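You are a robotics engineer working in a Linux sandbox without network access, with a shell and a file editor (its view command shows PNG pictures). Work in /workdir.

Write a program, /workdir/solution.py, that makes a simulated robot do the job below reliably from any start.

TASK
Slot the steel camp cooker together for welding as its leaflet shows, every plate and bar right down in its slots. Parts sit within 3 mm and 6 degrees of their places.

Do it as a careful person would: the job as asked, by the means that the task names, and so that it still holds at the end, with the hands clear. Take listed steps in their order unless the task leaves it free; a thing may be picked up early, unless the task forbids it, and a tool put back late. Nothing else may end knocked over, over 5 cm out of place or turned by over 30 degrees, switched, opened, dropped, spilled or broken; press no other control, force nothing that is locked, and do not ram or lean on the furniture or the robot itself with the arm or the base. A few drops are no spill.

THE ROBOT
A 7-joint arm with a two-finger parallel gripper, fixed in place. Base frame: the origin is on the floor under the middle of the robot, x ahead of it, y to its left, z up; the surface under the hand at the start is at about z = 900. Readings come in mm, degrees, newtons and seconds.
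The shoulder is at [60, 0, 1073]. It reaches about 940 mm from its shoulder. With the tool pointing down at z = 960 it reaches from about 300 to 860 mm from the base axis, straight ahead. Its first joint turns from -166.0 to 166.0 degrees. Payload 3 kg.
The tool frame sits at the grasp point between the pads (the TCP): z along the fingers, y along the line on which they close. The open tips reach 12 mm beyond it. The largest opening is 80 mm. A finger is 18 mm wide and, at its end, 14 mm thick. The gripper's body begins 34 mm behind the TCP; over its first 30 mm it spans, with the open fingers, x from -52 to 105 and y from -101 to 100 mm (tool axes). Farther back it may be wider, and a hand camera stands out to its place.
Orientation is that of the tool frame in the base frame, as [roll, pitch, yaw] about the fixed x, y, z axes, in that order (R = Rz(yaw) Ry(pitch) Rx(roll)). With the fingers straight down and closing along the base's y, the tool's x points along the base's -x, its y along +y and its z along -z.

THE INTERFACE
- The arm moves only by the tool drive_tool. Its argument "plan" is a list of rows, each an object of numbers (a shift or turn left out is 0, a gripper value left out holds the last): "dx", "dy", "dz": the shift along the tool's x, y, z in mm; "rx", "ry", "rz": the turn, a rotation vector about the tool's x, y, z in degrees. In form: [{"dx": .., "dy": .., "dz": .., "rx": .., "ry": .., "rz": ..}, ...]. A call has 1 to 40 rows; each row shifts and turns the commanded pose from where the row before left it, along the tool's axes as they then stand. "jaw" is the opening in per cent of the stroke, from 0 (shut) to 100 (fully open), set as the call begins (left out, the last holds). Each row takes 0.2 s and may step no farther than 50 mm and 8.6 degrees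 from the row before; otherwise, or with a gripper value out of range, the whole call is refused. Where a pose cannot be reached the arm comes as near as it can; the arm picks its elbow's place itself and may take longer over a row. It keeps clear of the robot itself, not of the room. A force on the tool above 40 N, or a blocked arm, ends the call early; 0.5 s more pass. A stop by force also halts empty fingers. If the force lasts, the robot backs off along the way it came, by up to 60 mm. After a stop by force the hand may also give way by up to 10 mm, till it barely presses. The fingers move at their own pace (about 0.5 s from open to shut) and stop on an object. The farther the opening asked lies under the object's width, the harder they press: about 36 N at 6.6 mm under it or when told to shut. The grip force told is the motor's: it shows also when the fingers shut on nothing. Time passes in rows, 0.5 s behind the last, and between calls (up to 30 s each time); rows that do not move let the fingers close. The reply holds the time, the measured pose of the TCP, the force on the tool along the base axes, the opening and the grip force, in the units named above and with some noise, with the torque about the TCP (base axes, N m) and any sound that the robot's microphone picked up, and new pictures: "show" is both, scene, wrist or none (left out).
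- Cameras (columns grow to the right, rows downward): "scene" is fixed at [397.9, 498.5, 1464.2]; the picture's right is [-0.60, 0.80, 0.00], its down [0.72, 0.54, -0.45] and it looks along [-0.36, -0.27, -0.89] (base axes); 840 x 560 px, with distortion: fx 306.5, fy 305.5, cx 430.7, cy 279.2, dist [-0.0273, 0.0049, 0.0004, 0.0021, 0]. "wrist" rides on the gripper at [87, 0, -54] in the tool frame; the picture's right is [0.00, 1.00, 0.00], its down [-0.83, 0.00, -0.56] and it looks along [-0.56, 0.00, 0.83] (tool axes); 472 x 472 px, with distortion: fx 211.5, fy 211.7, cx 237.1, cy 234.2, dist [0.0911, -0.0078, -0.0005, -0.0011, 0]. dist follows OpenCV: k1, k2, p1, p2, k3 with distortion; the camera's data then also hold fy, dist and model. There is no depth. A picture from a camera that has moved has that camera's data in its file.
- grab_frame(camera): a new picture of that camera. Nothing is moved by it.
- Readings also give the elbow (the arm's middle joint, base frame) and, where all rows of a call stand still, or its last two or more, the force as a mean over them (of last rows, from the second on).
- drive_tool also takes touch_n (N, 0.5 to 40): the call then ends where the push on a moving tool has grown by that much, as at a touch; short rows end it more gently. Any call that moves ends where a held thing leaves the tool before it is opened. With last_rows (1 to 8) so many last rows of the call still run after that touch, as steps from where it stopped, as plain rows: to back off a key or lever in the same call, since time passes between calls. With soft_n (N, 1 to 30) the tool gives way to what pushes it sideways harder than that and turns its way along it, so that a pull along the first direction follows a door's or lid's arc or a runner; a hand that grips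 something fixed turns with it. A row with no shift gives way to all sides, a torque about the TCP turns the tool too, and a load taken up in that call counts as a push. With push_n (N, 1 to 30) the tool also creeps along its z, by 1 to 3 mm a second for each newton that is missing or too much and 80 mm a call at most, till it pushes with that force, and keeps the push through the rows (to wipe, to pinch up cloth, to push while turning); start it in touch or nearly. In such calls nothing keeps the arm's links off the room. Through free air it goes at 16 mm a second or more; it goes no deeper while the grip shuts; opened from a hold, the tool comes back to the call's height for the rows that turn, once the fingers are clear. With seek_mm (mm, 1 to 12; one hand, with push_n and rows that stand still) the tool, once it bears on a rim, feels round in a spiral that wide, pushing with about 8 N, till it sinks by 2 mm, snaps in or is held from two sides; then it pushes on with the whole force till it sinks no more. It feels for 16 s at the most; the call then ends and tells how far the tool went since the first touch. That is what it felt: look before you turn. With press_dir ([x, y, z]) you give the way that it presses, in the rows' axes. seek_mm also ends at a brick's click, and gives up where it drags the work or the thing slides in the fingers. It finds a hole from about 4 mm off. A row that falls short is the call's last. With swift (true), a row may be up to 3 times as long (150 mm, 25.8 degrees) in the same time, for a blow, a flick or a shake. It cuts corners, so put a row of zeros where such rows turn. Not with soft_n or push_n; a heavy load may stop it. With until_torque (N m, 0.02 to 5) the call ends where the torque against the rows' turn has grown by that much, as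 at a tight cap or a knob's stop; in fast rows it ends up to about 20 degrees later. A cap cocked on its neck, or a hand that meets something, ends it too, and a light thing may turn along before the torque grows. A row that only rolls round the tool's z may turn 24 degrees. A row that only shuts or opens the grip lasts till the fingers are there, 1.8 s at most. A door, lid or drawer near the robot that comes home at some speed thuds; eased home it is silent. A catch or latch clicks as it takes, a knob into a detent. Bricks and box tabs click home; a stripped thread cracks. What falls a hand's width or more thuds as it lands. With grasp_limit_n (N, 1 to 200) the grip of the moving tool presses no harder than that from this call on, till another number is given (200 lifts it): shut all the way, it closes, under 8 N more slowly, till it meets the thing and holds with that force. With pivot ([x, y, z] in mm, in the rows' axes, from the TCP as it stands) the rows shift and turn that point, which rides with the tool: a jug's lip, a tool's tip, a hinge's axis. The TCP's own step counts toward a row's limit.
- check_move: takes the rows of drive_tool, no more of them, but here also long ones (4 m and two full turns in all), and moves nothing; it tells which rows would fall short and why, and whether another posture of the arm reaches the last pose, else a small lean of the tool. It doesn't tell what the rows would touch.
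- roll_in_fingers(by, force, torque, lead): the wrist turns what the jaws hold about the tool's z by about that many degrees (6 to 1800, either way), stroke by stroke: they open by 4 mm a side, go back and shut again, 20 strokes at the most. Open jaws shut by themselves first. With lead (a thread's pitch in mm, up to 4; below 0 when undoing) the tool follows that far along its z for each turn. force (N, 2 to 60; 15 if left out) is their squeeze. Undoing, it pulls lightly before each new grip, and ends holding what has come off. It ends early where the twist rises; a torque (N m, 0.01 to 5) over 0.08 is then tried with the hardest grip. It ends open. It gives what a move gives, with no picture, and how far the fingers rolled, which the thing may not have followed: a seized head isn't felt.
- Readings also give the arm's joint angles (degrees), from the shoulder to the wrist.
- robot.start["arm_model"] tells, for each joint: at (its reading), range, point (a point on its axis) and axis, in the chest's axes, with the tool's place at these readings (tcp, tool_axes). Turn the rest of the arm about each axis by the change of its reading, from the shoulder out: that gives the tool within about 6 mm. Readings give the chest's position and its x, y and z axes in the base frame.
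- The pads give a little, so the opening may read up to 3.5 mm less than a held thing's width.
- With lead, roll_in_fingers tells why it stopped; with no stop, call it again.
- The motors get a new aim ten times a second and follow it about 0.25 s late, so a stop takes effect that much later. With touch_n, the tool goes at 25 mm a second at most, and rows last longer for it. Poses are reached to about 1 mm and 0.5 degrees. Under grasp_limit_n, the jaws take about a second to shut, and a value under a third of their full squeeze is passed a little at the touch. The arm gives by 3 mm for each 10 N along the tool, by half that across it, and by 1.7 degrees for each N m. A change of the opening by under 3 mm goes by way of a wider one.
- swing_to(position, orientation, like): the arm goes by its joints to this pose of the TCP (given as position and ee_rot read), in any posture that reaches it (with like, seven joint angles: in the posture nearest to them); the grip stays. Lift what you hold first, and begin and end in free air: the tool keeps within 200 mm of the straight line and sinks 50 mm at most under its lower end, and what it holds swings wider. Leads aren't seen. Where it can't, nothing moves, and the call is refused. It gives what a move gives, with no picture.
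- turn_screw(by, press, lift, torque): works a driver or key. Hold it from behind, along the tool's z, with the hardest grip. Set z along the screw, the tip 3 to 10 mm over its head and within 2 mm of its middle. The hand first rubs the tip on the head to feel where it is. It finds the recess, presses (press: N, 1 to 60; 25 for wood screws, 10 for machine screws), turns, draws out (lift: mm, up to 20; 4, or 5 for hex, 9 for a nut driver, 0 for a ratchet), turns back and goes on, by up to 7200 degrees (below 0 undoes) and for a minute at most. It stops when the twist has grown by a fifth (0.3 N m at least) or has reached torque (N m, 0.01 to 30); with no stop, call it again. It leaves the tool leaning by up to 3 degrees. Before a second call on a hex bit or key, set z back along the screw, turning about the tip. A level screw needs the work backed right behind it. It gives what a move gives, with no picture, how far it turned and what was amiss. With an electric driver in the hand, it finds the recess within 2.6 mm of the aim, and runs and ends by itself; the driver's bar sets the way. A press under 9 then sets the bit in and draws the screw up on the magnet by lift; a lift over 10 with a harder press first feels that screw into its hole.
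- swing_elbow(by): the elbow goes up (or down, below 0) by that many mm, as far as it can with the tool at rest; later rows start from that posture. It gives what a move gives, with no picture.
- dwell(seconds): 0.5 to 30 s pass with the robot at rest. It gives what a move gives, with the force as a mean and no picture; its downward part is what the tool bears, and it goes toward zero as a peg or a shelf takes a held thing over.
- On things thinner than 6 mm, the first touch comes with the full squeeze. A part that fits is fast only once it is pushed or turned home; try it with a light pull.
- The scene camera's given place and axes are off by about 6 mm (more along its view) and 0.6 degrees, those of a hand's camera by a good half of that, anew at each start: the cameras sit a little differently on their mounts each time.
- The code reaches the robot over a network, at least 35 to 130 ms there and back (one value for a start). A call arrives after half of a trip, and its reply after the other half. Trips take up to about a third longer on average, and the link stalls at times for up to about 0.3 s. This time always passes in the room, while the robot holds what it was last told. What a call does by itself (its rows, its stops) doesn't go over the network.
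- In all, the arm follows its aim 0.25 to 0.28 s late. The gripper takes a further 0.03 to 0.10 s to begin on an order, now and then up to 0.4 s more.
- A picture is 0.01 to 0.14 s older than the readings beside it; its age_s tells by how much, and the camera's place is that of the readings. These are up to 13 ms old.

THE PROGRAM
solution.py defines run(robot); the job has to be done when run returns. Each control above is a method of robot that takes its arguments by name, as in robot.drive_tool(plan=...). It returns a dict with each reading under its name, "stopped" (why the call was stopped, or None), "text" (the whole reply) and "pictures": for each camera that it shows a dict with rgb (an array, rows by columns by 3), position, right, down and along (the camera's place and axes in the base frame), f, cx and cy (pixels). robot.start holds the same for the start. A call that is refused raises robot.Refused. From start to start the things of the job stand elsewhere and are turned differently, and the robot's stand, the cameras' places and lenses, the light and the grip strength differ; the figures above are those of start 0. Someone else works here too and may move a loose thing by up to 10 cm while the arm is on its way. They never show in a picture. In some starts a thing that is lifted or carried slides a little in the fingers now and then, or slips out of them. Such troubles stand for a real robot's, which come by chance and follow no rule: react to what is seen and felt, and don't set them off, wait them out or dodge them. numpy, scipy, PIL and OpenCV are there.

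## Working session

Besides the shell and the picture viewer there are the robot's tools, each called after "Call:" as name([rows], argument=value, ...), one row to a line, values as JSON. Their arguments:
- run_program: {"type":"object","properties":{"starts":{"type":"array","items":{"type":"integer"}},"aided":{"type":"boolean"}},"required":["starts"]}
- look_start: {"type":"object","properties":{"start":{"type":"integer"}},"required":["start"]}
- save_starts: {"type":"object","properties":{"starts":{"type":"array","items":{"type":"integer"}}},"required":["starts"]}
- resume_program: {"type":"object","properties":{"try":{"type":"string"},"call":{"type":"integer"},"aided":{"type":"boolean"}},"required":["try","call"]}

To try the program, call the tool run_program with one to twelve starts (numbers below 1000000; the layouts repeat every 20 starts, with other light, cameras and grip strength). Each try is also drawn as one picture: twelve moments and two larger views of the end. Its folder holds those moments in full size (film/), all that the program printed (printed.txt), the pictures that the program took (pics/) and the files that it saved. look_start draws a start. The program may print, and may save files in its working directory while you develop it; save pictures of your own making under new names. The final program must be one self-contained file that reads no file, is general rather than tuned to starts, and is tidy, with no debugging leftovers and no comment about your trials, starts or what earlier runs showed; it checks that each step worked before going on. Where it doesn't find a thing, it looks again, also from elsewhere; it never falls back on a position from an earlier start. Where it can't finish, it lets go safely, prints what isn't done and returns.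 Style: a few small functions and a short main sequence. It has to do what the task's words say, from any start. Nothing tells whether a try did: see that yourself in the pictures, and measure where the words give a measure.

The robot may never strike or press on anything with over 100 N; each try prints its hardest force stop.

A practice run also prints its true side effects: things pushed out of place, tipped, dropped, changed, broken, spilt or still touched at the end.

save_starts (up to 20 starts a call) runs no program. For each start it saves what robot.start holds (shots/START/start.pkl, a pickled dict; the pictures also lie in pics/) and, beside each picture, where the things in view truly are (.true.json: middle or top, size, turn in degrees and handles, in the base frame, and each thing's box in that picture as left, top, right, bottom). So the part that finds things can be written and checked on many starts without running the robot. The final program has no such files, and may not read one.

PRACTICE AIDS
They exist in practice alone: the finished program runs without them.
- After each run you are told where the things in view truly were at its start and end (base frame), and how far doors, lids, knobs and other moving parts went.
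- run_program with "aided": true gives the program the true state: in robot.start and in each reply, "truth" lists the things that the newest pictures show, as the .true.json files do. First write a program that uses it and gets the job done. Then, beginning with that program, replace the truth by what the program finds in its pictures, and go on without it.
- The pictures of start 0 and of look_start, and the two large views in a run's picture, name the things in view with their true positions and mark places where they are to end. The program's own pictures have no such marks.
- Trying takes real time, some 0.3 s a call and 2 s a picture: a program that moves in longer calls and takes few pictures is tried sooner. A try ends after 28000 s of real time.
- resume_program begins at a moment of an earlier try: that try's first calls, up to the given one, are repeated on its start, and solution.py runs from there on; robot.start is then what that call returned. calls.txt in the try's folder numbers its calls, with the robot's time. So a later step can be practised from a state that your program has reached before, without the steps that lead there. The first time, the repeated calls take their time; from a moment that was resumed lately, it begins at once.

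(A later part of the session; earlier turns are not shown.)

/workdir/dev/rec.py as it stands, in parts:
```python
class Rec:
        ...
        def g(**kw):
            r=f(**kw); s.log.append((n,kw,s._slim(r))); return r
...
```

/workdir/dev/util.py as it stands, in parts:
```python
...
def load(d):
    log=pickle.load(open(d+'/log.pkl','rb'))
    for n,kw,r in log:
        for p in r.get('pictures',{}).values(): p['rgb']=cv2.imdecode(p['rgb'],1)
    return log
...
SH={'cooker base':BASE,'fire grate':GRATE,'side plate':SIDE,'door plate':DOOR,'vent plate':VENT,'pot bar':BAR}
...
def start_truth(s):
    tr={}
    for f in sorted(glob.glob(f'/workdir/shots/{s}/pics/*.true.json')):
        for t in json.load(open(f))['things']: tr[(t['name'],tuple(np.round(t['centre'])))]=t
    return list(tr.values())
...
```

```bash
cd /workdir/dev && cat c_arm.py d_find.py
```

```text
# ---------------------------------------------------------------- the arm

SHOULDER = np.array([60.0, 0.0, 1073.0])
TRAVEL_Z = BENCH_Z + 265


class Trouble(Exception):
    """A step did not work."""


def hand_at(xyz, yaw, lean=0.0):
    """The tool pointing down with its camera on the side of yaw; a positive lean lifts the camera."""
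    return pose(xyz, yaw, roll=180) @ pose(pitch=lean)


def bearing(point):
    return heading(point[:2] - SHOULDER[:2])


def stretch(T):
    """Distance from shoulder to wrist with the tool at T; the straight arm has 719 mm."""
    x, y, z = apply(inv(T), SHOULDER)
    return np.hypot(np.hypot(x, y) - 88, z + 207)


def wrist_angle(T):
    """The last joint's angle with the tool at T; it turns from -209 to 119 degrees."""
    return (225 - heading(apply(inv(T), SHOULDER))) % 360 - 225


def within_reach(T, limit=690, pivot=None):
    """T, leant toward the robot about the pivot as far as the arm's length asks."""
    about = pose(T[:3, 3] if pivot is None else pivot, bearing(T[:3, 3]))
    for lean in np.arange(0, 60, 0.25):
        leant = about @ pose(pitch=-lean) @ inv(about) @ T
        if stretch(leant) <= limit:
            return leant
    raise Trouble("it is out of reach")


class Arm:
    def __init__(self, robot):
        self.robot, self.now = robot, robot.start
        self.aim, self.mounting = self.tool, inv(self.tool) @ camera_of(self.now["pictures"]["wrist"])

    @property
    def tool(self):
        return pose(self.now["position"], *self.now["ee_rot"][::-1])

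    @property
    def load(self):
        """Force and torque on the tool, in base axes."""
        return np.r_[self.now.get("mean force", self.now["contact_force"]), self.now["torque"]]

    @property
    def opening(self):
        return self.now["opening"]

    def look(self):
        self.drive(rest=1, show="wrist")
        return View(self.now["pictures"]["wrist"], self.tool, self.opening, self.mounting)

    def look_at(self, point, side, lean, height, slant):
        """A picture from that high over the point and slant degrees off, toward side from its bearing."""
        yaw = bearing(point) + side
        eye = apply(pose(point, yaw), (height * np.tan(np.radians(slant)), 0, height))
        self.travel(within_reach(hand_at(eye, yaw, lean) @ pose(-self.mounting[:3, 3])))
        return self.look()

    def drive(self, *goals, pace=40.0, rest=2, **options):
        """Goes straight through the goals, pace mm to a row. Returns False if it was stopped."""
        rows = []
        for goal in goals:
            way = offset(self.aim, goal)
            count = int(max(norm(way[:3]) / pace, norm(way[3:]) / 7)) + 1
            for i in range(count):
                step = offset(twist(way * i / count), twist(way * (i + 1) / count))
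                rows.append(dict(zip(("dx", "dy", "dz", "rx", "ry", "rz"), step.tolist())))
            self.aim = goal
        rows += [{"dz": 0.0}] * rest
        for i in range(0, len(rows), 40):
            self.now = self.robot.drive_tool(plan=rows[i:i + 40], **options)
            if self.now["stopped"]:
                note('  STOP', self.now["stopped"], fmt(self.tool), self.load)  #DBG
                self.aim = self.tool
                return False
        return True

    def grip(self, opening):
        self.drive(rest=4, jaw=opening / 0.8)

    def travel(self, goal):
        """Up, across and down to goal, turning the wrist the way that it can."""
        height = max(TRAVEL_Z, min(self.aim[2, 3], goal[2, 3]))
        ends = [raised(T, max(0, height - T[2, 3])) for T in (self.aim, goal)]
        yaws = [bearing(T[:3, 3]) + 180 - wrist_angle(T) for T in ends]
        first, last = [np.r_[T[:3, 3], yaw, offset(hand_at(T[:3, 3], yaw), T)] for T, yaw in zip(ends, yaws)]
        count = int(max(norm((last - first)[:3]) / 36, abs(yaws[1] - yaws[0]) / 6.5)) + 2
        across = [within_reach(hand_at(v[:3], v[3]) @ twist(v[4:])) for v in np.linspace(first, last, count)]
        if not self.drive(*across, goal, rest=3):
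            raise Trouble("the arm was stopped on its way")

    def steer(self, goal, **options):
        """A short move that makes up for what the arm now falls behind its aim."""
        return self.drive(goal @ inv(self.tool) @ self.aim, **options)


# ---------------------------------------------------------------- finding the parts

CELL = 2.0
GOOD_FIT = 0.58
SURVEY = [(180, 10, 400, 22), (100, 15, 340, 20), (100, 0, 200, 25), (150, 15, 230, 12),
          (230, -10, 190, 35), (275, 15, 340, 20), (345, 0, 200, 20)]
CLOSER_LOOK = [(250, 10, 300, 25), (190, 15, 300, 0), (120, 10, 300, 25)]


def edge_map(views, points):
    """The views' mean edge strength on a level grid of points, as a vector at twice the edge's angle."""
    total, count = np.zeros((*points.shape[:2], 2), np.float32), np.zeros(points.shape[:2], np.float32)
    for view in views:
        uv = view.project(points)
        image, shown = sample(view.light ** 0.3, uv), view.shows(uv)
        gx, gy = cv2.Sobel(image, -1, 1, 0), cv2.Sobel(image, -1, 0, 1)
        edge = np.dstack([(gy * gy - gx * gx).sum(2), -2 * (gx * gy).sum(2)])
        total += edge * (shown / (norm(edge, axis=2) + 0.25))[..., None]
        count += shown
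    return total / np.maximum(count, 0.6 * len(views))[..., None]


def likely_places(views, shape, centre, radius, row=(0,), count=4):
    """Upright poses around centre, best first, where the views show the tops of a row of that shape."""
    ticks = np.arange(-radius, radius, CELL)
    points = np.dstack(np.meshgrid(centre[0] + ticks, centre[1] + ticks, [shape.top]))
    edges, on_top = edge_map(views, points), shape.points[:, 2] > -0.01
    tops = np.vstack([shape.points[on_top] + (0, y, 0) for y in row])
    angles = np.tile(heading(shape.along[on_top].T), len(row))
    best, yaws = np.zeros((2, len(ticks), len(ticks)))
    for yaw in range(0, 180, 3):
        cells, doubled = np.round(apply(pose(yaw=yaw), tops) / CELL).astype(int), np.radians(2 * (angles + yaw))
        half = abs(cells).max()
        kernel = np.zeros((2, 2 * half + 1, 2 * half + 1), np.float32)
        kernel[:, half + cells[:, 1], half + cells[:, 0]] = np.cos(doubled), np.sin(doubled)
        score = sum(cv2.filter2D(edges[..., i], -1, kernel[i], borderType=cv2.BORDER_CONSTANT) for i in (0, 1))
        yaws[score > best] = yaw
        best = np.maximum(best, score)
    for _ in range(count):
        peak = np.unravel_index(best.argmax(), best.shape)
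        place = pose(points[peak], yaws[peak])
        yield place
        best[(abs(apply(inv(place), points)) < (shape.length, shape.width / 2 + 6, 1)).all(2)] = 0


def fit(views, part, others, span=4):
    """Fits a standing part that is at most span mm from where it is thought to be."""
    search(views, part, others, (span, span, 0, 0, 0, 2), 1.0)
    return refine(views, part, others, (3, 3, 1, 0.3, 0.2, 2))


def find_row(views, shape, centre, radius, others, row=(0,)):
    """The parts of that shape that stand side by side at the offsets in row; none if they aren't seen."""
    for place in likely_places(views, shape, centre, radius, row):
        parts = [Part(shape, place @ pose((0, y, 0))) for y in row]
        agreement = min(fit(views, part, others + parts) for part in parts)
        note(' row', fmt(parts[0].at), round(agreement, 2))  #DBG
        if agreement > GOOD_FIT and all(norm((p.at - o.at)[:3, 3]) > 25 for p in parts for o in others):
            return parts
    return []


def base_as_seen(view, near):
    """Where one view, from a camera that may sit some way off, shows the base; None if it doesn't."""
    seen = Part(BASE, near)
    search([view], seen, [], (21, 21, 0, 0, 0, 3), 1.5)
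    search([view], seen, [], (15, 15, 18, 0, 0, 0), 1.5)
    return seen.at if refine([view], seen, [], (5, 5, 8, 1, 1, 2)) > GOOD_FIT else None


def calibrate(views, base):
    """Fits the hand camera's mounting, and the base, to views of the base from all round."""
    slopes, shifts = [np.zeros((1, 12))], [0]
    for view in views:
        seen = base_as_seen(view, base.at)
        if seen is not None:
            edges = Edges(view, base, [], 1)
            slopes.append(edges.slopes())
            shifts.append(edges.shift(apply(seen, edges.points)))
    note('calib views', len(slopes) - 1)  #DBG
    slopes, shifts = np.vstack(slopes), np.hstack(shifts)
    stiffness = 1 / np.array([10, 10, 2, 1e-4, 1e-4, 5, 4, 4, 7, 0.5, 0.5, 0.5]) ** 2
    step = np.linalg.solve(slopes.T @ slopes + np.diag(stiffness), slopes.T @ shifts)
    base.at = base.at @ twist(step[:6])
    views[0].mounting[:] = views[0].mounting @ twist(step[6:])
    return refine(views, base, [], (5, 5, 2, 0, 0, 2), (3, 3, 5, 0.5, 0.5, 0.5))


def find_base(arm):
    """Looks down on the places that the scene picture suggests, then around the hand's start."""
    start, scene = arm.tool[:3, 3], View(arm.robot.grab_frame(camera="scene")["pictures"]["scene"])
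    spots = [place[:3, 3] for place in likely_places([scene], BASE, SHOULDER + (350, 0, 0), 750, count=3)]
    spots += [apply(pose((*SHOULDER[:2], BASE.top), bearing(start) + turn), (550, 0, 0)) for turn in (0, -35, 35)]
    for spot in [spot for spot in spots if 300 < norm((spot - SHOULDER)[:2]) < 850]:
        views = [arm.look_at(spot, *SURVEY[0])]
        base = Part(BASE, next(likely_places(views, BASE, spot, 400)))
        if base_as_seen(views[0], base.at) is not None:
            views += [arm.look_at(base.at[:3, 3], *how) for how in SURVEY[1:]]
            calibrate(views, base)
            agreement = calibrate(views, base)
            note('base', fmt(base.at), round(agreement, 2), fmt(arm.mounting))  #DBG
            if agreement > GOOD_FIT + 0.1:
                return base, views
    raise Trouble("the base was not found")


def find_parts(arm, base, views):
    """The loose parts: the grate on the bench, the plates and bars in their racks."""
    parts = []
    for shape, row in (SIDE, (-30, 30)), (VENT, (-30, 30)), (BAR, (-50, 0, 50)), (GRATE, (0,)):
        found = find_row(views, shape, base.at[:3, 3], 520, [base, *parts], row)
        for aside in (0, -260, 0), (0, 260, 0), (0, 0, 0):
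            if not found:
                spot = apply(pose(base.at[:3, 3], bearing(base.at[:3, 3])), aside)
                found = find_row([arm.look_at(spot, *how) for how in CLOSER_LOOK], shape, spot, 360, [base, *parts], row)
        if not found:
            raise Trouble("not all the parts were found")
        parts += found
    ends = [part for part in parts if part.shape is VENT]
    between = (ends[0].at[:3, 3] + ends[1].at[:3, 3]) / 2
    views = [arm.look_at(between, 180, 15, 170, slant) for slant in (0, 25)]
    note('windows', [window_shown(views, end, parts) for end in ends])  #DBG
    max(ends, key=lambda end: window_shown(views, end, parts)).shape = DOOR
    return parts


def window_shown(views, plate, parts):
    """The mean contrast along the edges of the door's window, were this plate the door."""
    found = edges_in(views, Part(DOOR, plate.at), [part for part in parts if part is not plate], 1)
    window = [(abs(edges.points[:, 0]) < 33) & (edges.points[:, 2] < -20) for edges in found]
    contrast = np.hstack([0] + [edges.contrast[inside].max(1) for edges, inside in zip(found, window)])
    return np.mean(contrast / (contrast + 0.5))


def clutter(views, centre):
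    """Points over the bench around centre that may be taken up: no view shows bare wood behind them."""
    ticks = np.arange(-170, 171, 10)
    points = np.stack(np.meshgrid(centre[0] + ticks, centre[1] + ticks, BENCH_Z + np.arange(0, 160, 15)), -1)
    points = points.reshape(len(ticks) ** 2, -1, 3)
    taken = points[..., 2] > BENCH_Z + 40
    for view in views:
        uv = view.project(points)
        tint = unit(sample(cv2.GaussianBlur(view.rgb, (0, 0), 1), uv) + 5)
        wood = np.median(tint[:, 0], axis=0)
        taken &= ~(view.shows(uv) & (norm(tint - wood, axis=2) < 0.5 * norm(wood - unit(np.ones(3)))))
    return points[taken]
```

```bash
cd /workdir/dev && cat e_job.py rec.py util.py show.py
```

```text
# ---------------------------------------------------------------- the job

# The leaflet's order. Seat: the part's pose on the base. Entry: how far it travels in its slots.
# Depth: how far below its top it is gripped.
Step = namedtuple("Step", "name shape seat entry depth")
STEPS = [Step("grate", GRATE, pose((0, 0, 23)), 7, 8),
         Step("first side plate", SIDE, pose((0, 55, 100)), 11, 16),
         Step("second side plate", SIDE, pose((0, -55, 100)), 11, 16),
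         Step("vent plate", VENT, pose((55, 0, 100), 90), 100, 16),
         Step("door plate", DOOR, pose((-55, 0, 100), 90), 100, 16),
         Step("first pot bar", BAR, pose((30, 0, 113), 90), 17, 2.5),
         Step("second pot bar", BAR, pose((0, 0, 113), 90), 17, 2.5),
         Step("third pot bar", BAR, pose((-30, 0, 113), 90), 17, 2.5)]

# Palm, wrist and camera with a margin, as corners of boxes in the tool frame.
HAND_BOXES = [((-36, -110, -105), (36, 110, -33)), ((-60, -55, -200), (60, 55, -55)), ((30, -32, -105), (126, 32, -38))]


def awkwardness(T, obstacles):
    """How bad a tool pose is: near the end of the arm's reach or of the wrist's turn, or against something."""
    local = apply(inv(T), obstacles)
    hits = sum(((local > low) & (local < high)).all(1).sum() for low, high in HAND_BOXES)
    turn = abs(wrist_angle(T) + 45)
    return 2 * hits + max(0, stretch(raised(T, 25)) - 706) + 5 * max(0, turn - 157) + 0.002 * turn


class Cooker:
    def __init__(self, arm):
        self.arm, self.held = arm, None
        self.base, views = find_base(arm)
        if apply(inv(self.base.at), SHOULDER)[0] > 0:
            self.base.at = self.base.at @ pose(yaw=180)
        self.loose = find_parts(arm, self.base, views)
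        self.parts = [self.base, *self.loose]

    def others(self, part):
        return [other for other in self.parts if other is not part]

    def holds(self, part):
        return self.held is not None and abs(self.arm.opening - part.shape.width) < 2

    def plan(self, part, step, obstacles):
        """The grip (tool in the part's frame) and the way round on the base that suit the arm best."""
        obstacles = np.vstack([obstacles] + [apply(other.at, other.shape.points) for other in self.others(part)])
        choices = []
        shifts = (0, -12, 12, -24, 24) if part.shape is GRATE else (0,)
        for shift, yaw, lean, turn in itertools.product(shifts, (0, 180), (0, 7, -7, 14, -14, 20, -20), (0, 180)):
            grip, seat = hand_at((shift, 0, -step.depth), yaw, lean), step.seat @ pose(yaw=turn)
            cost = sum(awkwardness(T @ grip, obstacles) for T in (part.at, self.base.at @ seat))
            choices.append((cost + 0.3 * abs(shift) + 0.2 * abs(lean) - 0.05 * lean, grip, seat))
        note(' plan', min(c[0] for c in choices), fmt(min(choices, key=lambda choice: choice[0])[1]))  #DBG
        return min(choices, key=lambda choice: choice[0])[1:]

    def find_again(self, part):
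        """Looks for the part around its last known place. Returns the views."""
        spot = np.r_[part.at[:2, 3], BASE.top]
        views = [self.arm.look_at(spot, *how) for how in CLOSER_LOOK]
        if fit(views, part, self.parts) < GOOD_FIT:
            found = find_row(views, part.shape, spot, 300, self.others(part))
            if not found:
                raise Trouble("it is not standing where it can be picked up")
            part.at = found[0].at
        return views

    def pick(self, part, grip):
        arm = self.arm
        arm.grip(min(78, part.shape.width + 24))
        arm.travel(within_reach(raised(part.at @ grip, 60), 712))
        for height in (30, 0, 0):
            was, agreement = part.at, refine([arm.look()], part, self.parts, (1.5, 3, 0.5, 0.3, 0.1, 2))
            note(' pick fit', fmt(part.at), round(agreement, 2))  #DBG
            if agreement < GOOD_FIT:
                part.at = was
                raise Trouble("it is no longer where it was")
            if not arm.steer(within_reach(raised(part.at @ grip, height), 715), pace=4, touch_n=6):
                raise Trouble("the hand met something")
        note(' before close', offset(part.at @ grip, arm.tool), arm.load, arm.now['joint angles'])  #DBG
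        arm.grip(0)
        note(' closed', offset(part.at @ grip, arm.tool), arm.load, arm.opening)  #DBG
        self.held = inv(grip) @ twist(offset(arm.tool @ inv(grip), part.at) * (1, 0, 1, 0, 1, 0))
        lifted = self.holds(part) and arm.drive(within_reach(raised(arm.aim, 30), 715), pace=5, touch_n=25)
        note(' lifted', arm.load, arm.opening)  #DBG
        if not (lifted and self.holds(part)):
            raise Trouble("it did not come up in the fingers")

    def measure(self, part, over):
        """Sees, from two places over the seat, how the part lies in the fingers and whether the base has moved."""
        arm, views = self.arm, []
        for aside in (14, 0):
            goal = within_reach(over @ pose((aside, 0, aside)) @ inv(self.held), 712)
            arm.drive(goal, pace=8) if views else arm.travel(goal)
            views.append(arm.look())
        views[0].carrier, views[0].hand = views[1].carrier, views[1].hand
        part.at = arm.tool @ self.held
        was = part.at  #DBG
        search(views, part, [], (12, 0, 12, 0, 10, 0), 1.0)
        note(' searched', offset(was, part.at))  #DBG
        agreement = refine(views, part, [], (3, 0.1, 3, 0.05, 3, 0.05))
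        note(' in hand', offset(was, part.at), round(agreement, 2), arm.load, arm.opening, arm.now['joint angles'], len(arm.robot.log))  #DBG
        part.at = was  #DBG
        agreement = refine(views, part, [], (3, 0.1, 3, 0.05, 3, 0.05))  #DBG
        note(' unsearched', offset(was, part.at), round(agreement, 2), 'true', truth_offset(arm, was))  #DBG
        self.held = inv(arm.tool) @ part.at
        seen = Part(BASE, self.base.at)
        agreement = refine(views[1:], seen, self.others(self.base), (2, 2, 0, 0, 0, 1))
        note(' base moved', offset(self.base.at, seen.at), round(agreement, 2))  #DBG

    def lower_into(self, part, place, entry):
        """Lines the held part up over its slots, feels it in and presses it home."""
        arm, foot = self.arm, pose((0, 0, -part.shape.height))

        def goal(height, aside=0.0):
            return within_reach(place @ pose((0, aside, height)) @ inv(self.held), 713, apply(place @ foot, (0, 0, entry)))

        def miss():
            return offset(place @ foot, arm.tool @ self.held @ foot)

        lag = offset(arm.tool, arm.aim)
        for i, height in enumerate((12, 8, 5, 3, 6, 3, 6, 3, 6, 3)):
            arm.drive(goal(entry + height) @ twist(lag), pace=3, rest=3)
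            x, y, _, _, _, yaw = abs(miss())
            if i > 1 and x < 0.8 and y + 0.7 * yaw < 0.4:
                break
            lag += 0.6 * (offset(arm.tool, arm.aim) - lag)
        note('  at', i, miss(), arm.load)  #DBG
        free = arm.load
        for aside in (0, -0.8, -1.6, 0.4, 1.0, 1.8, 2.6, 3.4, -1.0, -1.8, -2.6, -3.4):
            arm.drive(goal(entry - 2.5, aside) @ twist(lag), pace=1.5, rest=3)
            note('  probe', aside, miss(), arm.load - free)  #DBG
            if (arm.load - free)[2] < 2:
                break
        else:
            raise Trouble("it does not enter its slots")
        aside = miss()[1] if aside else 0
        arm.drive(*[goal(height, aside) @ twist(lag) for height in np.linspace(entry - 3, -4, 6)], pace=1.5, rest=3, touch_n=20)
        note('  down', miss(), arm.load - free)  #DBG
        if miss()[2] > 2.5:
            raise Trouble("it sticks in its slots")
        arm.drive(pose((arm.load - free)[:3] * (0.15, 0.15, 0.2)) @ arm.aim, pace=1.5, rest=3)
        note('  relax', miss(), arm.load - free)  #DBG

    def let_go(self, part):
        self.held = None
        self.arm.grip(part.shape.width + 8)
        self.arm.drive(within_reach(raised(self.arm.aim, 45), 715), pace=8)

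    def is_seated(self, views, part, seat):
        agreement = refine(views, part, self.parts, (2, 2, 2, 2, 2, 2))
        error = offset(self.base.at @ seat, part.at)
        note(' placed', error, round(agreement, 2))  #DBG
        return agreement > GOOD_FIT and norm(error[:3]) < 2.5 and norm(error[3:]) < 4

    def mount(self, step):
        arm = self.arm
        part = min((p for p in self.loose if p.shape is step.shape), key=lambda p: norm(p.at[:3, 3] - SHOULDER))
        note(step.name, 'call', len(arm.robot.log), 't', arm.now['time'])  #DBG
        for attempt in range(5):
            try:
                if not self.holds(part):
                    obstacles = np.zeros((0, 3))
                    if attempt or part.shape is GRATE:
                        obstacles = clutter(self.find_again(part), part.at[:3, 3])
                    grip, seat = self.plan(part, step, obstacles)
                    self.pick(part, grip)
                self.measure(part, raised(self.base.at @ seat, step.entry + 30))
                self.lower_into(part, self.base.at @ seat, step.entry)
                self.let_go(part)
                part.at = self.base.at @ seat
                if self.is_seated([arm.look()], part, seat):
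                    self.loose.remove(part)
                    return
            except Trouble as trouble:
                print(f"{step.name}: {trouble}")
                note('TROUBLE', trouble, len(arm.robot.log))  #DBG
        raise Trouble(f"the {step.name} could not be put in")


def run(robot):
    robot = Rec(robot)  #DBG
    try:
        arm = Arm(robot)
        cooker = Cooker(arm)
        for step in STEPS:
            cooker.mount(step)
        arm.look_at(cooker.base.at[:3, 3], *CLOSER_LOOK[0])
    except Trouble as trouble:
        print(trouble)
    finally:  #DBG
        robot.save()  #DBG

class Rec:
    """development only: records every call"""
    def __init__(s,robot):
        s._r=robot; s.start=robot.start; s.Refused=robot.Refused; s.log=[('start',{},s._slim(robot.start))]; s.truth={}
    def _slim(s,r):
        import copy
        r=dict(r); r['pictures']={k:dict(v,rgb=cv2.imencode('.png',np.ascontiguousarray(v['rgb']))[1]) for k,v in r.get('pictures',{}).items()}
        return r
    def __getattr__(s,n):
        f=getattr(s._r,n)
        def g(**kw):
            r=f(**kw); s.log.append((n,kw,s._slim(r))); return r
        return g
    def save(s):
        import pickle
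        pickle.dump(s.log,open('log.pkl','wb'))
        open('notes.txt','w').write('\n'.join(NOTES)+'\n')
NOTES=[]
np.set_printoptions(suppress=True,linewidth=200,precision=2)
def note(*a): NOTES.append(' '.join(map(str,a)))
def fmt(T): return np.r_[T[:3,3],Rotation.from_matrix(T[:3,:3]).as_euler('xyz',degrees=True)].round(2)
SH={'cooker base':BASE,'fire grate':GRATE,'side plate':SIDE,'door plate':DOOR,'vent plate':VENT,'pot bar':BAR}
def true_parts(truth):
    return [Part(SH[t['name']],pose((*t['centre'][:2],t['foot_top_z'][1]),t['yaw']+90*(t['name'] in('cooker base','fire grate')))) for t in truth if t['name'] in SH and 'yaw' in t]
def truth_offset(arm,T):
    tr=[t for t in arm.now.get('truth') or [] if t['name'] in SH and t['name']!='cooker base']
    if not tr: return None
    t=min(tr,key=lambda t:norm(apply(inv(T),t['centre'])+(0,0,SH[t['name']].height/2)))
    return apply(inv(T),t['centre'])+(0,0,SH[t['name']].height/2), t.get('tilt')
import pickle,glob,sys,time,os
for f in sorted(glob.glob('/workdir/dev/[a-f]_*.py')): exec(compile(open(f).read(),f,'exec'))
def load(d):
    log=pickle.load(open(d+'/log.pkl','rb'))
    for n,kw,r in log:
        for p in r.get('pictures',{}).values(): p['rgb']=cv2.imdecode(p['rgb'],1)
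    return log
def tool_of(r): return pose(r['position'],*r['ee_rot'][::-1])
def wviews(log,M):
    out=[];last=None
    M[:]=inv(tool_of(log[0][2]))@camera_of(log[0][2]['pictures']['wrist'])
    for i,(n,kw,r) in enumerate(log):
        if 'position' in r: last=r
        if 'wrist' in r.get('pictures',{}):
            v=View(r['pictures']['wrist'],tool_of(last),last['opening'],M); v.truth=r.get('truth'); v.idx=i; out.append(v)
    return out
SH={'cooker base':BASE,'fire grate':GRATE,'side plate':SIDE,'door plate':DOOR,'vent plate':VENT,'pot bar':BAR}
def true_parts(truth):
    return [Part(SH[t['name']],pose((*t['centre'][:2],t['foot_top_z'][1]),t['yaw']+90*(t['name'] in('cooker base','fire grate')))) for t in truth if t['name'] in SH]
def draw(view,parts,f=2,hand=True,gain=1.0):
    im=cv2.resize(np.clip(view.rgb*gain,0,255).astype(np.uint8)[...,::-1],None,fx=f,fy=f,interpolation=cv2.INTER_CUBIC)
    for p in list(parts)+(view.hand if hand else []):
        P=apply(p.at,p.shape.points); s=view.sees(P,parts)
        for u in view.project(P[s]):
            cv2.circle(im,tuple(np.round(((u+.5)*f-.5)*16).astype(int).tolist()),12,(0,255,0) if p in view.hand else (0,0,255),-1,cv2.LINE_AA,4)
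    return im
def tile(ims,n,name):
    ims=list(ims)
    while len(ims)%n: ims.append(np.zeros_like(ims[0]))
    cv2.imwrite('/workdir/pics/'+name,np.vstack([np.hstack(ims[i:i+n]) for i in range(0,len(ims),n)]))
def fmt(T): return np.r_[T[:3,3],Rotation.from_matrix(T[:3,:3]).as_euler('xyz',degrees=True)].round(2)
np.set_printoptions(suppress=True,linewidth=200,precision=2)
import json
def start_truth(s):
    tr={}
    for f in sorted(glob.glob(f'/workdir/shots/{s}/pics/*.true.json')):
        for t in json.load(open(f))['things']: tr[(t['name'],tuple(np.round(t['centre'])))]=t
    return list(tr.values())
def note(*a): print(*a)
Part.name=property(lambda p:[k for k,v in SH.items() if v is p.shape][0])
import re
def mount_of(d):
    l=[x for x in open(d+'/notes.txt') if x.startswith('base [')][-1]
    a,b=[np.array(g.split(),float) for g in re.findall(r'\[(.*?)\]',l)]
    return pose(b[:3],*b[:2:-1]),pose(a[:3],*a[:2:-1])
def run_views(name):
    d='/workdir/runs/'+name; log=load(d); M=np.eye(4); V=wviews(log,M); M[:],B=mount_of(d)
    return log,{v.idx:v for v in V},B
from util import *
# usage: show.py ncols scale run:idx,idx ...
n,f=int(sys.argv[1]),float(sys.argv[2]); ims=[]
for a in sys.argv[3:]:
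    r,ids=a.split(':'); log,I,B=run_views(r)
    for i in map(int,ids.split(',')):
        k=max(j for j in I if j<=i); v=I[k]
        im=draw(v,true_parts(v.truth) if os.environ.get('T') else [],f,False,1.2); cv2.putText(im,f'{r}:{k}',(5,20),0,.6,(0,0,255),2); ims.append(im)
tile(ims,n,'o.png')
```

```bash
cd /workdir && ls runs runs/008* | head -80; cat dev/t17.py; ls pics | head -50
```

```text
runs:
002_start0
003_start0
004_start0
005_start0
006_start0
006_start1
006_start10
006_start11
006_start13
006_start15
006_start17
006_start19
006_start6
006_start8
007_start3
008_start0
008_start1
008_start11
008_start15
008_start6
008_start8

runs/008_start0:
calls.txt
film
film.png
log.pkl
notes.txt
pics
printed.txt
solution.py

runs/008_start1:
calls.txt
film
film.png
log.pkl
notes.txt
pics
printed.txt
solution.py

runs/008_start11:
calls.txt
film
film.png
log.pkl
notes.txt
pics
printed.txt
solution.py

runs/008_start15:
calls.txt
film
film.png
log.pkl
notes.txt
pics
printed.txt
solution.py

runs/008_start6:
calls.txt
film
film.png
log.pkl
notes.txt
pics
printed.txt
solution.py

runs/008_start8:
calls.txt
film
film.png
log.pkl
notes.txt
pics
from util import *
def clutter(views, centre):
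    ticks, eye = np.arange(-260, 260, CELL), views[1].camera[:3, 3]
    bench = np.dstack(np.meshgrid(centre[0] + ticks, centre[1] + ticks, [BENCH_Z]))
    layers = np.array([bench + (eye - bench) * height / (eye[2] - BENCH_Z) for height in range(0, 170, 3)])
    unlike = np.array([cv2.blur(np.std([sample(view.light ** 0.4, view.project(layer)) for view in views], 0).sum(2), (9, 9))
                       for layer in layers])
    points = np.take_along_axis(layers, unlike.argmin(0)[None, ..., None], 0)[0]
    ref=sample(views[1].light**.4,views[1].project(bench))
    tex=cv2.blur(abs(ref-cv2.blur(ref,(9,9))).sum(2),(9,9))
    return points[(points[..., 2] > BENCH_Z + 45) & (unlike.min(0) < 0.7*tex)&(tex>0.1)]
ims=[]
for name in ('008_start15','008_start1','008_start0','008_start8','008_start6','008_start11'):
    log,I,B=run_views(name); vs=[v for k,v in I.items() if k>19][:3]; P=true_parts(vs[0].truth); g=[p for p in P if p.shape is GRATE][0]
    H=np.zeros((200,200)); t=time.time()
    C=clutter(vs,g.at[:3,3])
    for c in C[C[:,2].argsort()]:
        u=((c-g.at[:3,3])/2+100).astype(int)
        if 0<=u[0]<200 and 0<=u[1]<200: H[u[1],u[0]]=c[2]-900
    im=cv2.applyColorMap((H*1.5).astype(np.uint8),cv2.COLORMAP_JET); im[H==0]=0
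    for u in ((apply(g.at,g.shape.points)-g.at[:3,3])/2+100).astype(int): im[u[1],u[0]]=255
    ims.append(cv2.resize(im[::-1],None,fx=2.,fy=2.,interpolation=0))
tile(ims,3,'o.png'); print(time.time()-t)
leafA.png
leafB.png
leafC.png
o.png
parts.png
parts2.png
r1.png
sc0.png
sc12.png
sc16.png
sc4.png
sc8.png
```

View /workdir/start0/pics/000_scene.png

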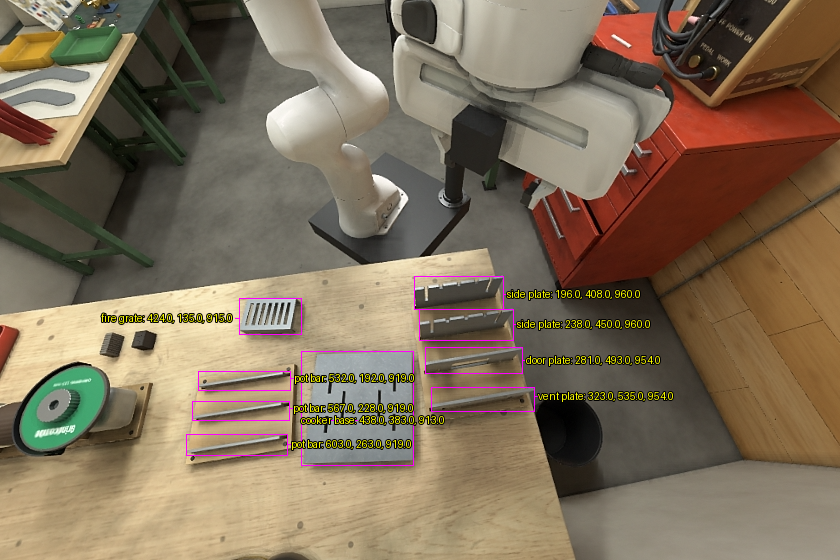

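```bash
cd /workdir && cut -c1-190 runs/008_start8/notes.txt | head -130; cat runs/008_start8/printed.txt | head
```

```text
calib views 7
calib views 7
base [524.23 535.55 926.64  -0.    -0.   131.41] 0.84 [ 86.48   3.29 -53.02 -34.5    0.45  89.65]
 row [ 344.09  627.06 1015.52    0.09   -0.    135.11] 0.72
 row [ 429.07  712.02 1005.06    0.06   -0.01  134.98] 0.79
 row [709.08 439.41 934.09  -0.01   0.02 135.01] 0.86
 row [413.24 430.53 930.5    0.11  -0.13 139.97] 0.82
windows [np.float64(0.3209306221123198), np.float64(0.47033936116955694)]
grate call 20 t 69.2
 plan 1348.390613312891 [-24.   0.  -8. 180.  20. 180.]
 pick fit [413.69 430.95 930.5    0.08  -0.1  139.99] 0.88
 pick fit [413.66 431.01 930.9    0.03  -0.   139.96] 0.88
 pick fit [413.61 431.11 930.92   0.01   0.03 139.93] 0.76
 before close [ 0.8   0.51  0.07  0.15 -0.13 -0.16] [ 0.04 -0.52 -0.13 -0.02  0.02  0.  ] [61.5, 15.6, -18.5, 122.3, 33.3, 50.2, -119.8]
 closed [ 0.87  0.45  0.04  0.15 -0.23 -0.16] [ 0.16 -0.07 -0.05  0.03  0.01 -0.02] 63.0
 lifted [-0.21  0.06 -1.82 -0.03 -0.01  0.02] 63.0
 searched [ 0.  0.  0.  0.  0. -0.]
 in hand [-0.2  -0.05 -0.05  0.03  0.08  0.01] 0.73 [-0.06 -0.31 -1.84 -0.07 -0.01  0.  ] 63.0 [57.0, 34.4, -18.6, 85.4, 34.1, 66.0, -105.6] 40
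 unsearched [-0.2  -0.05 -0.05  0.03  0.08  0.01] 0.73 true (array([ 0.13, -0.39, -1.11]), 0)
 base moved [ 0.1  -0.29  0.   -0.   -0.   -0.05] 0.7
  at 2 [-0.48  0.08 12.03  0.12  0.12  0.23] [-0.38 -0.32 -1.9  -0.04 -0.04 -0.01]
  probe 0 [ 0.11 -0.31  4.93  0.12  0.12  0.23] [0.4  0.47 0.2  0.03 0.01 0.03]
  down [-0.58 -0.74  0.33 -0.16  0.11  0.23] [-1.3  -0.74  8.56 -0.12 -0.08  0.05]
  relax [-0.54 -0.29  0.33 -0.16  0.11  0.13] [ 0.52  0.35  6.69  0.02 -0.09 -0.02]
 placed [-0.4  -0.21  0.13 -0.05  0.14 -0.01] 0.86
first side plate call 49 t 130.5
 plan 0.11822807697399157 [  0.   0. -16. 180.   0. 180.]
 pick fit [ 301.95  584.98 1015.68   -0.11   -0.06  135.02] 0.86
 pick fit [ 301.92  585.03 1015.9    -0.07   -0.04  134.98] 0.79
 pick fit [ 301.95  585.1  1016.07   -0.01   -0.03  135.01] 0.78
 before close [-0.39 -0.18  0.07  0.09  0.03  0.01] [ 0.09 -0.41  0.13  0.01  0.02 -0.01] [79.0, 18.8, -12.6, 104.5, 4.7, 57.1, -70.5]
 closed [-0.32  0.04  0.07 -0.01  0.03  0.01] [-0.35 -0.49  0.26 -0.1   0.04 -0.04] 4.0
 lifted [-0.09 -0.16 -4.54 -0.01 -0.01  0.01] 4.0
 searched [-1.  0.  0.  0. -0.  0.]
 in hand [-0.17 -0.13 -0.72 -0.01  0.05  0.03] 0.9 [ 0.17  0.17 -4.38  0.01 -0.02  0.01] 4.0 [66.8, 20.5, -19.5, 95.1, 7.1, 65.9, -85.8] 63
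 unsearched [-0.17 -0.13 -0.71 -0.01  0.04  0.03] 0.87 true (array([-0.04, -0.32, -1.57]), 0)
 base moved [ 0.02 -0.49  0.   -0.    0.   -0.02] 0.82
  at 3 [-0.69 -0.22 13.23 -0.21  0.11  0.22] [ 0.01  0.08 -4.68  0.02  0.04  0.02]
  probe 0 [-0.32 -0.55  8.13 -0.21  0.11  0.22] [ 0.12  0.15  0.18 -0.02 -0.04  0.  ]
  down [-0.24 -0.59  0.43 -0.11  0.11  0.12] [-1.34 -1.13  9.08 -0.2   0.07 -0.19]
  relax [-0.25 -0.48  0.43 -0.21  0.11  0.12] [-0.13 -0.24  8.08  0.07  0.1   0.08]
 placed [-0.63 -0.49  0.95  0.28  0.56 -0.07] 0.61
second side plate call 73 t 175.2
 plan 0.12473147887287303 [  0.   0. -16. 180.   0. 180.]
 pick fit [ 344.78  627.45 1015.76   -0.05    0.01  134.96] 0.76
 pick fit [ 344.3   627.44 1015.85   -0.23    0.02  134.93] 0.82
 pick fit [ 344.51  627.38 1016.11   -0.06    0.02  135.01] 0.8
 before close [-0.66  0.36 -0.49  0.14 -0.22  0.11] [-0.41 -0.02  0.19  0.    0.01 -0.01] [77.4, 28.8, -14.3, 89.6, 7.9, 62.3, -73.8]
 closed [-0.66  0.36 -0.69  0.04  0.18  0.11] [-0.47  0.56  0.07 -0.07 -0.02  0.01] 4.0
 lifted [-0.25 -0.07 -4.69  0.01 -0.01 -0.02] 4.0
 searched [-0. -0.  0. -0. -0.  0.]
 in hand [-0.09 -0.13 -0.1  -0.02  0.01  0.02] 0.9 [ 0.02  0.12 -4.99 -0.04  0.01  0.02] 4.0 [57.6, 46.3, -16.6, 53.6, 12.0, 81.4, -87.2] 87
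 unsearched [-0.09 -0.13 -0.1  -0.02  0.01  0.02] 0.9 true (array([-0.61,  0.21, -1.61]), 0)
 base moved [-0.15 -0.08  0.    0.   -0.   -0.08] 0.75
  at 2 [ 0.    0.24 15.77  0.18  0.12 -0.09] [-0.12  0.06 -4.57  0.04 -0.03 -0.03]
  probe 0 [ 0.07  0.14 11.67  0.08  0.12  0.01] [-0.2   0.11  6.07  0.    0.1   0.01]
  probe -0.8 [ 0.09  0.22 11.67  0.38  0.12  0.01] [-1.24 -0.74  7.36 -0.06  0.16  0.03]
  probe -1.6 [-0.17  0.09 11.47  0.48  0.12  0.01] [-1.18 -2.08  8.48 -0.23  0.24  0.06]
  probe 0.4 [ 0.07 -0.03 11.37 -0.02  0.12  0.01] [ 1.03 -0.31  7.02 -0.01 -0.02  0.05]
  probe 1.0 [ 0.11 -0.   11.37 -0.22  0.12 -0.09] [ 2.08  0.26  6.84  0.11 -0.09  0.03]
  probe 1.8 [ 0.    0.8  11.57 -0.12  0.12 -0.09] [ 1.71  0.51  7.61  0.02 -0.1   0.03]
  probe 2.6 [ 0.04  2.66 11.47 -0.02  0.12  0.01] [ 1.    0.59  7.52  0.08 -0.03  0.06]
  probe 3.4 [ 0.01  2.76 11.47 -0.22  0.12 -0.09] [ 2.16  0.64  7.71  0.1  -0.14  0.05]
  probe -1.0 [ 0.35  0.83 11.37  0.48  0.12  0.01] [-0.65 -0.91  8.48 -0.14  0.15  0.07]
  probe -1.8 [ 0.24  0.42 11.37  0.58  0.12  0.01] [-2.11 -1.25  9.05 -0.22  0.25  0.04]
  probe -2.6 [ 0.18  0.51 11.37  0.68  0.12  0.01] [-2.15 -1.06  8.34 -0.23  0.26  0.02]
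  probe -3.4 [ 0.   -0.95  8.17  0.58  0.02 -0.09] [-1.36 -1.12 -0.05 -0.15  0.22  0.  ]
  down [ 0.22 -0.78  0.36  0.08  0.02 -0.09] [-0.42 -1.07  8.27 -0.1   0.09  0.04]
  relax [ 0.05 -0.78  0.37  0.08  0.12 -0.09] [ 0.31 -0.57  6.63  0.    0.04  0.02]
 placed [ 0.12 -0.65  0.54  0.12  0.21 -0.14] 0.85
vent plate call 107 t 234.9
 plan 5.192776488138648 [  0.   0. -16. 180. -20.   0.]
 pick fit [ 429.26  711.77 1005.1     0.06   -0.01  134.95] 0.99
 pick fit [ 429.38  711.75 1005.12    0.04   -0.01  135.08] 0.85
 pick fit [ 429.45  711.5  1005.16   -0.05   -0.02  135.03] 0.85
 before close [ 0.68 -0.19 -0.54 -0.26 -0.22  0.04] [ 0.07 -0.51  0.2   0.    0.01  0.01] [71.9, 56.6, -28.4, 49.4, 44.2, 77.2, 90.9]
 closed [ 0.61 -0.12 -0.56 -0.13 -0.22 -0.05] [0.06 0.01 0.21 0.   0.03 0.03] 3.6
 lifted [-0.25  0.29 -4.46  0.04  0.02 -0.01] 3.6
 searched [-1.  0.  5. -0.  1.  0.]
 in hand [-0.19  0.06  1.75  0.04  1.02  0.03] 0.8 [-0.28 -0.07 -4.39 -0.05  0.01  0.  ] 3.6 [63.6, 18.3, -10.8, 90.1, -1.1, 52.4, -166.8] 122
 unsearched [-0.13  0.09  0.95  0.04  0.69  0.03] 0.81 true (array([ 0.52, -0.06, -1.66]), 0)
 base moved [-0.51  0.09 -0.   -0.   -0.   -0.16] 0.8
  at 5 [  0.3   -0.31 103.17  -0.06  -0.03  -0.01] [-0.22 -0.03 -4.45 -0.01  0.01  0.01]
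  probe 0 [ 0.14 -0.04 97.87 -0.06 -0.03 -0.01] [ 0.27  0.09  0.1   0.04 -0.01 -0.02]
  down [ 1.35  0.48  1.36  0.13 -0.43 -0.04] [-2.75 -3.4  13.7  -0.26  0.17 -0.05]
  relax [ 0.99  0.27  1.36  0.04 -0.23 -0.07] [-0.99 -1.52  9.93  0.21 -0.26 -0.08]
 placed [ 0.93  0.19  0.36  0.13 -0.06  0.03] 0.9
door plate call 135 t 306.9
 plan 0.1486636324059485 [  0.   0. -16. 180.   0. 180.]
 pick fit [ 387.    669.63 1004.76   -0.38   -0.01  134.89] 0.89
 pick fit [ 386.81  669.76 1004.87   -0.42    0.    134.96] 0.97
 pick fit [ 386.63  669.69 1005.13   -0.25   -0.    135.  ] 0.77
 before close [ 0.61 -0.41 -0.07  0.15  0.1  -0.1 ] [ 0.03 -0.01 -0.13  0.04 -0.02 -0.01] [73.9, 41.6, -14.6, 70.5, 10.1, 68.8, -76.0]
 closed [ 0.68 -0.06 -0.07 -0.05  0.1  -0.1 ] [-0.56 -0.83  0.43 -0.1   0.07  0.03] 4.0
 lifted [-0.25 -0.23 -3.14 -0.04  0.   -0.05] 4.0
 searched [-1. -0.  2. -0. -0.  0.]
 in hand [-0.33 -0.12  0.26 -0.01 -0.    0.05] 0.84 [ 0.25 -0.15 -3.39  0.02 -0.01 -0.02] 4.0 [67.1, 32.3, -33.2, 67.9, 17.0, 84.4, -4.8] 149
 unsearched [-0.31 -0.13  0.18 -0.01  0.01  0.05] 0.83 true (array([-0.35, -0.55, -0.83]), 0)
 base moved [ 0.13 -0.25 -0.    0.   -0.   -0.18] 0.44
  at 4 [ -0.44  -0.12 105.87  -0.11   0.01   0.34] [-0.02  0.05 -3.43  0.   -0.02 -0.03]
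  probe 0 [-0.73  0.   97.27 -0.11  0.01  0.34] [ 0.26  0.01 -0.53 -0.03 -0.02  0.  ]
  down [-0.52  0.08  0.77 -0.11 -0.09  0.34] [-0.29 -0.26  5.33 -0.13  0.18  0.05]
  relax [-0.52  0.08  0.77 -0.11 -0.09  0.34] [-0.47 -0.39  3.66  0.14 -0.13  0.04]
 placed [-0.64  0.28  0.34 -0.12 -0.01  0.3 ] 0.83
first pot bar call 161 t 367.5
 plan 0.2251637083234127 [  0.    0.   -2.5 180.    0.  180. ]
 pick fit [637.78 369.37 934.28  -0.    -0.04 134.99] 0.95
 pick fit [637.72 369.13 934.48  -0.02  -0.05 135.06] 0.91
 pick fit [637.62 369.25 934.7   -0.02  -0.06 135.04] 0.88
 before close [-0.05 -0.02  0.1  -0.32 -0.14 -0.16] [ 0.06  0.15 -0.11 -0.01 -0.01  0.01] [49.8, 34.1, -20.7, 93.1, 14.0, 55.7, -110.7]
 closed [-0.05 -0.02  0.   -0.32 -0.14 -0.06] [ 0.27 -0.16  0.06 -0.02 -0.01  0.  ] 3.9
 lifted [ 0.1  -0.04 -1.38 -0.04  0.   -0.01] 3.9
 searched [-1.  0.  2. -0.  1. -0.]
 in hand [-0.42 -0.08  0.76 -0.    0.18  0.01] 0.73 [-0.27  0.27 -1.24 -0.02  0.01  0.03] 3.9 [73.2, 34.3, -31.3, 72.3, 17.5, 77.8, 1.4] 175
 unsearched [-0.4  -0.09  0.71 -0.    0.15  0.01] 0.72 true (array([-0.35,  0.45, -0.6 ]), 0)
 base moved [-0.08  0.29 -0.    0.   -0.    0.06] 0.82
  at 4 [-0.16 -0.16 22.78 -0.4   0.19  0.1 ] [-0.02  0.09 -1.19 -0.02  0.01  0.  ]
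  probe 0 [ 0.17  0.22 14.28 -0.4   0.19  0.1 ] [ 0.2  -0.14 -0.12  0.04 -0.04  0.  ]
  down [ 0.81 -0.12  0.77 -0.3   0.09  0.1 ] [-0.8  -0.22  7.54 -0.14  0.21  0.  ]
  relax [ 0.23 -0.02  0.77 -0.3   0.09  0.1 ] [ 0.55  0.09  5.96 -0.17  0.17  0.05]
 placed [ 0.24  0.21  0.13 -0.3  -0.11  0.09] 0.93
second pot bar call 186 t 419.0
 plan 0.21860490422949252 [  0.    0.   -2.5 180.    0.  180. ]
 pick fit [673.11 404.76 934.18  -0.    -0.05 135.01] 0.97
 pick fit [672.97 404.77 934.08  -0.02  -0.05 135.06] 0.97
 pick fit [672.9  404.79 934.09  -0.01  -0.05 134.92] 0.6
 before close [-0.21  0.21 -0.61 -0.01 -0.05 -0.08] [ 0.19  0.15 -0.04 -0.02 -0.03  0.01] [46.6, 43.0, -18.2, 77.5, 14.1, 61.8, -108.6]
 closed [-0.21  0.21 -0.51 -0.01 -0.05 -0.08] [ 0.15 -0.08 -0.02  0.04  0.04  0.  ] 3.5
 lifted [-0.29  0.18 -1.36  0.02  0.    0.01] 3.5
 searched [-1.  0.  3. -0. -0. -0.]
```

```bash
cd /workdir/dev && cat > t20.py <<'E'
from util import *
log=load('/workdir/runs/008_start0')
seen=set()
for i,(n,kw,r) in enumerate(log):
    for k in r:
        if k not in seen: seen.add(k); print(i,n,k,str(r[k])[:200] if k not in('pictures','truth','text') else '')
print(len(log),log[-1][2]['time'])
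E
python t20.py
```

```text
0 start stopped None
0 start text 
0 start time 0.0
0 start position [182.3, 414.2, 1247.8]
0 start ee_rot [-180.0, 0.0, 180.0]
0 start contact_force [-0.3, 0.6, -0.5]
0 start torque [-0.03, 0.01, 0.02]
0 start opening 80.2
0 start finger_force 0.2
0 start joint angles [74.3, -22.5, -0.6, 116.1, -0.2, 86.4, 73.8]
0 start elbow [48.6, -45.7, 1396.4]
0 start chest position [-0.0, -0.0, 1073.0]
0 start chest axes [[1.0, -0.0002, 0.0], [0.0002, 1.0, 0.0], [0.0, 0.0, 1.0]]
0 start truth 
0 start pictures 
0 start arm_model {'at': [74.29, -22.48, -0.59, 116.08, -0.23, 86.39, 73.76], 'range': [[-164.0, 164.0], [-99.0, 99.0], [-164.0, 164.0], [6.0, 174.0], [-164.0, 164.0], [-33.0, 179.0], [-209.0, 119.0]], 'point': [[60.0,
1 grab_frame taken 
2 drive_tool mean force [0.4, -0.17, 0.3]
2 drive_tool joints allow a turn about the tool's z of [110.0, -260.0]
37 drive_tool out of reach, approached as far as the arm can row 6 (row 6: joint 1 at its end (1 is at the shoulder); short by 7.0 mm and 7.0 degrees)
71 drive_tool stopped in row 3 the force on the tool changed by as much as was asked; the commanded pose now lies on the row's line, as far along as the tool got
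253 608.6
```

```bash
cd /workdir/dev && cat > t21.py <<'E'
from util import *
import collections
D=collections.defaultdict(list)
for s in range(20):
    tr=start_truth(s); g=[t for t in tr if t['name']=='fire grate']
    for t in tr:
        if t['name'] not in SH:
            d=norm(np.array(t['centre'][:2])-g[0]['centre'][:2]) if g else -1
            D[t['name']].append((s,int(d),t.get('foot_top_z',[0,t['centre'][2]])[1]))
for k,v in D.items(): print(k,len(v),'maxtop',max(x[2] for x in v),sorted(v,key=lambda x:x[1])[:4])
E
python t21.py; grep -c "probe" ../runs/008_*/notes.txt; grep -h "base moved" ../runs/008_start{0,6}/notes.txt; grep -n -A4 "searched \[" ../runs/008_start1/notes.txt | cut -c1-200 | head -30
```

```text
cooker leaflet 2 maxtop 1370.0 [(2, 532, 1370.0), (9, 540, 1370.0)]
knurled lock nut 5 maxtop 1028.0 [(12, 231, 1028.0), (9, 236, 1028.0), (7, 283, 1028.0), (4, 376, 1028.0)]
new grinding disc 5 maxtop 1014.0 [(12, 231, 1014.0), (9, 236, 1014.0), (7, 283, 1014.0), (4, 376, 1014.0)]
burnt brush block 4 maxtop 928.0 [(9, 192, 928.0), (12, 196, 928.0), (4, 340, 928.0), (17, 489, 928.0)]
clogged dust filter 2 maxtop 928.0 [(4, 399, 928.0), (17, 541, 928.0)]
cover knob 1 maxtop 1011.0 [(4, 565, 1011.0)]
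service cover 1 maxtop 994.0 [(4, 565, 994.0)]
ear defenders 1 maxtop 982.0 [(9, 429, 982.0)]
left workbench drawer 1 maxtop 778.0 [(13, 254, 778.0)]
../runs/008_start0/notes.txt:8
../runs/008_start1/notes.txt:40
../runs/008_start11/notes.txt:16
../runs/008_start15/notes.txt:0
../runs/008_start6/notes.txt:12
../runs/008_start8/notes.txt:19
 base moved [ 0.06  0.1   0.    0.   -0.    0.19] 0.85
 base moved [-0.26 -0.21  0.   -0.    0.   -0.04] 0.78
 base moved [-0.12 -0.19  0.    0.   -0.   -0.27] 0.76
 base moved [-0.41 -0.59 -0.    0.   -0.    0.06] 0.91
 base moved [ 0.44 -0.57  0.    0.   -0.   -0.  ] 0.88
 base moved [-0.05 -0.52  0.    0.    0.    0.1 ] 0.91
 base moved [ 0.27 -0.35  0.   -0.    0.    0.12] 0.88
 base moved [ 0.16 -0.33  0.   -0.   -0.    0.02] 0.92
 base moved [1.11 0.15 0.   0.   0.   0.05] 0.68
 base moved [ 0.01 -0.1   0.   -0.   -0.   -0.08] 0.78
 base moved [-0.06 -0.12  0.    0.   -0.    0.03] 0.75
 base moved [-0.21 -0.67 -0.    0.   -0.   -0.6 ] 0.71
 base moved [ 0.13 -0.58  0.   -0.    0.    0.07] 0.81
 base moved [ 0.03 -0.42  0.    0.   -0.    0.08] 0.87
 base moved [ 0.31 -0.69 -0.    0.    0.    0.17] 0.79
 base moved [ 0.09 -0.38 -0.    0.    0.   -0.02] 0.81
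17: searched [ 0.  0. -1. -0.  1.  0.]
18- in hand [ 0.22  0.21 -0.26  0.02  0.23  0.04] 0.77 [ 0.04  0.35 -1.94  0.05  0.05 -0.02] 63.0 [47.3, 4.4, 9.6, 127.9, -18.9, 49.9, -74.3] 41
19: unsearched [ 0.21  0.21 -0.27  0.02  0.24  0.05] 0.76 true (array([ 0.92,  0.35, -1.16]), 0)
20- base moved [-0.62  0.05 -0.   -0.   -0.    0.14] 0.88
21-  at 2 [ 0.48  0.1  12.17 -0.27 -0.17 -0.22] [-0.19  0.2  -1.96  0.02  0.06  0.  ]
22-  probe 0 [-0.6   0.09  4.47 -0.17 -0.17 -0.2 ] [ 0.47 -0.26  0.09  0.    0.    0.  ]
23-  down [-0.79  0.08 -0.16 -0.07  0.13 -0.17] [-0.82 -3.18 10.35  0.06  0.12  0.  ]
--
34: searched [-1.  0.  0. -0.  0.  0.]
35- in hand [-0.28 -0.16 -0.66  0.03  0.13 -0.02] 0.92 [ 0.11  0.06 -4.34 -0.01 -0.01 -0.01] 4.1 [38.7, 7.9, 13.0, 111.8, -2.2, 60.5, -90.5] 64
36: unsearched [-0.27 -0.16 -0.65  0.03  0.14 -0.02] 0.97 true (array([-0.23,  0.26, -2.67]), 0)
37- base moved [ 0.2  -0.26  0.   -0.    0.   -0.01] 0.85
38-  at 2 [ 0.21 -0.03 15.65  0.03 -0.15  0.19] [-0.03 -0.32 -4.37  0.   -0.01 -0.02]
39-  probe 0 [ 0.11 -0.23  8.75  0.03 -0.15  0.19] [-0.01  0.47 -0.33  0.01  0.01  0.02]
40-  down [ 0.12 -0.47  0.35  0.03 -0.05  0.19] [-1.15 -0.96  9.45  0.04  0.27  0.13]
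--
51: searched [ 1.  0. -8.  0.  1. -0.]
52- in hand [ 0.55 -0.15 -8.13  0.03  0.76  0.  ] 0.62 [-0.24 -0.41 -4.5   0.01  0.04  0.01] 3.9 [42.5, -10.8, 8.1, 133.8, 1.5, 57.2, -93.9] 87
53: unsearched [ 0.09 -0.09 -0.04  0.01  0.3   0.01] 0.44 true (array([ -0.65,   0.15, -16.71]), 0)
54- base moved [-0.1  -0.03 -0.   -0.   -0.    0.16] 0.84
55-  at 2 [-0.02  0.05 15.99 -0.09  0.12  0.12] [-0.1  -0.22 -3.71 -0.03 -0.03 -0.02]
56-  probe 0 [ 0.11 -0.39 15.89 -0.19  0.02  0.12] [-1.07 -0.73 15.02 -0.17  0.    0.08]
57-  probe -0.8 [ 0.31 -0.61 15.99  0.11 -0.08  0.02] [-2.42 -2.01 14.95 -0.31  0.13  0.07]
--
69: searched [ 1.  0. -9. -0.  1.  0.]
70- in hand [ 0.34 -0.1  -9.21  0.03  0.81 -0.02] 0.67 [-0.21 -0.19 -4.37  0.   -0.03  0.02] 3.8 [41.7, -11.0, 8.8, 133.8, 2.1, 57.1, -94.3] 106
71: unsearched [ 0.6  -0.08 -0.11  0.03  1.03 -0.  ] 0.49 true (array([ -0.85,   0.42, -17.27]), 1)
72- base moved [ 0.06  0.19 -0.   -0.   -0.    0.09] 0.87
73-  STOP stopped in row 4: the force on the tool passed its limit at 43 N (the readings are from after the stop); the commanded pose is now the measured one [ 363.8  371.9 1037.7 -179.7    1.5  -36.8
74-  STOP stopped in row 4: the force on the tool passed its limit at 41 N (the readings are from after the stop); the commanded pose is now the measured one [ 364.1  371.8 1037.4 -179.4    1.5  -36.6
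```

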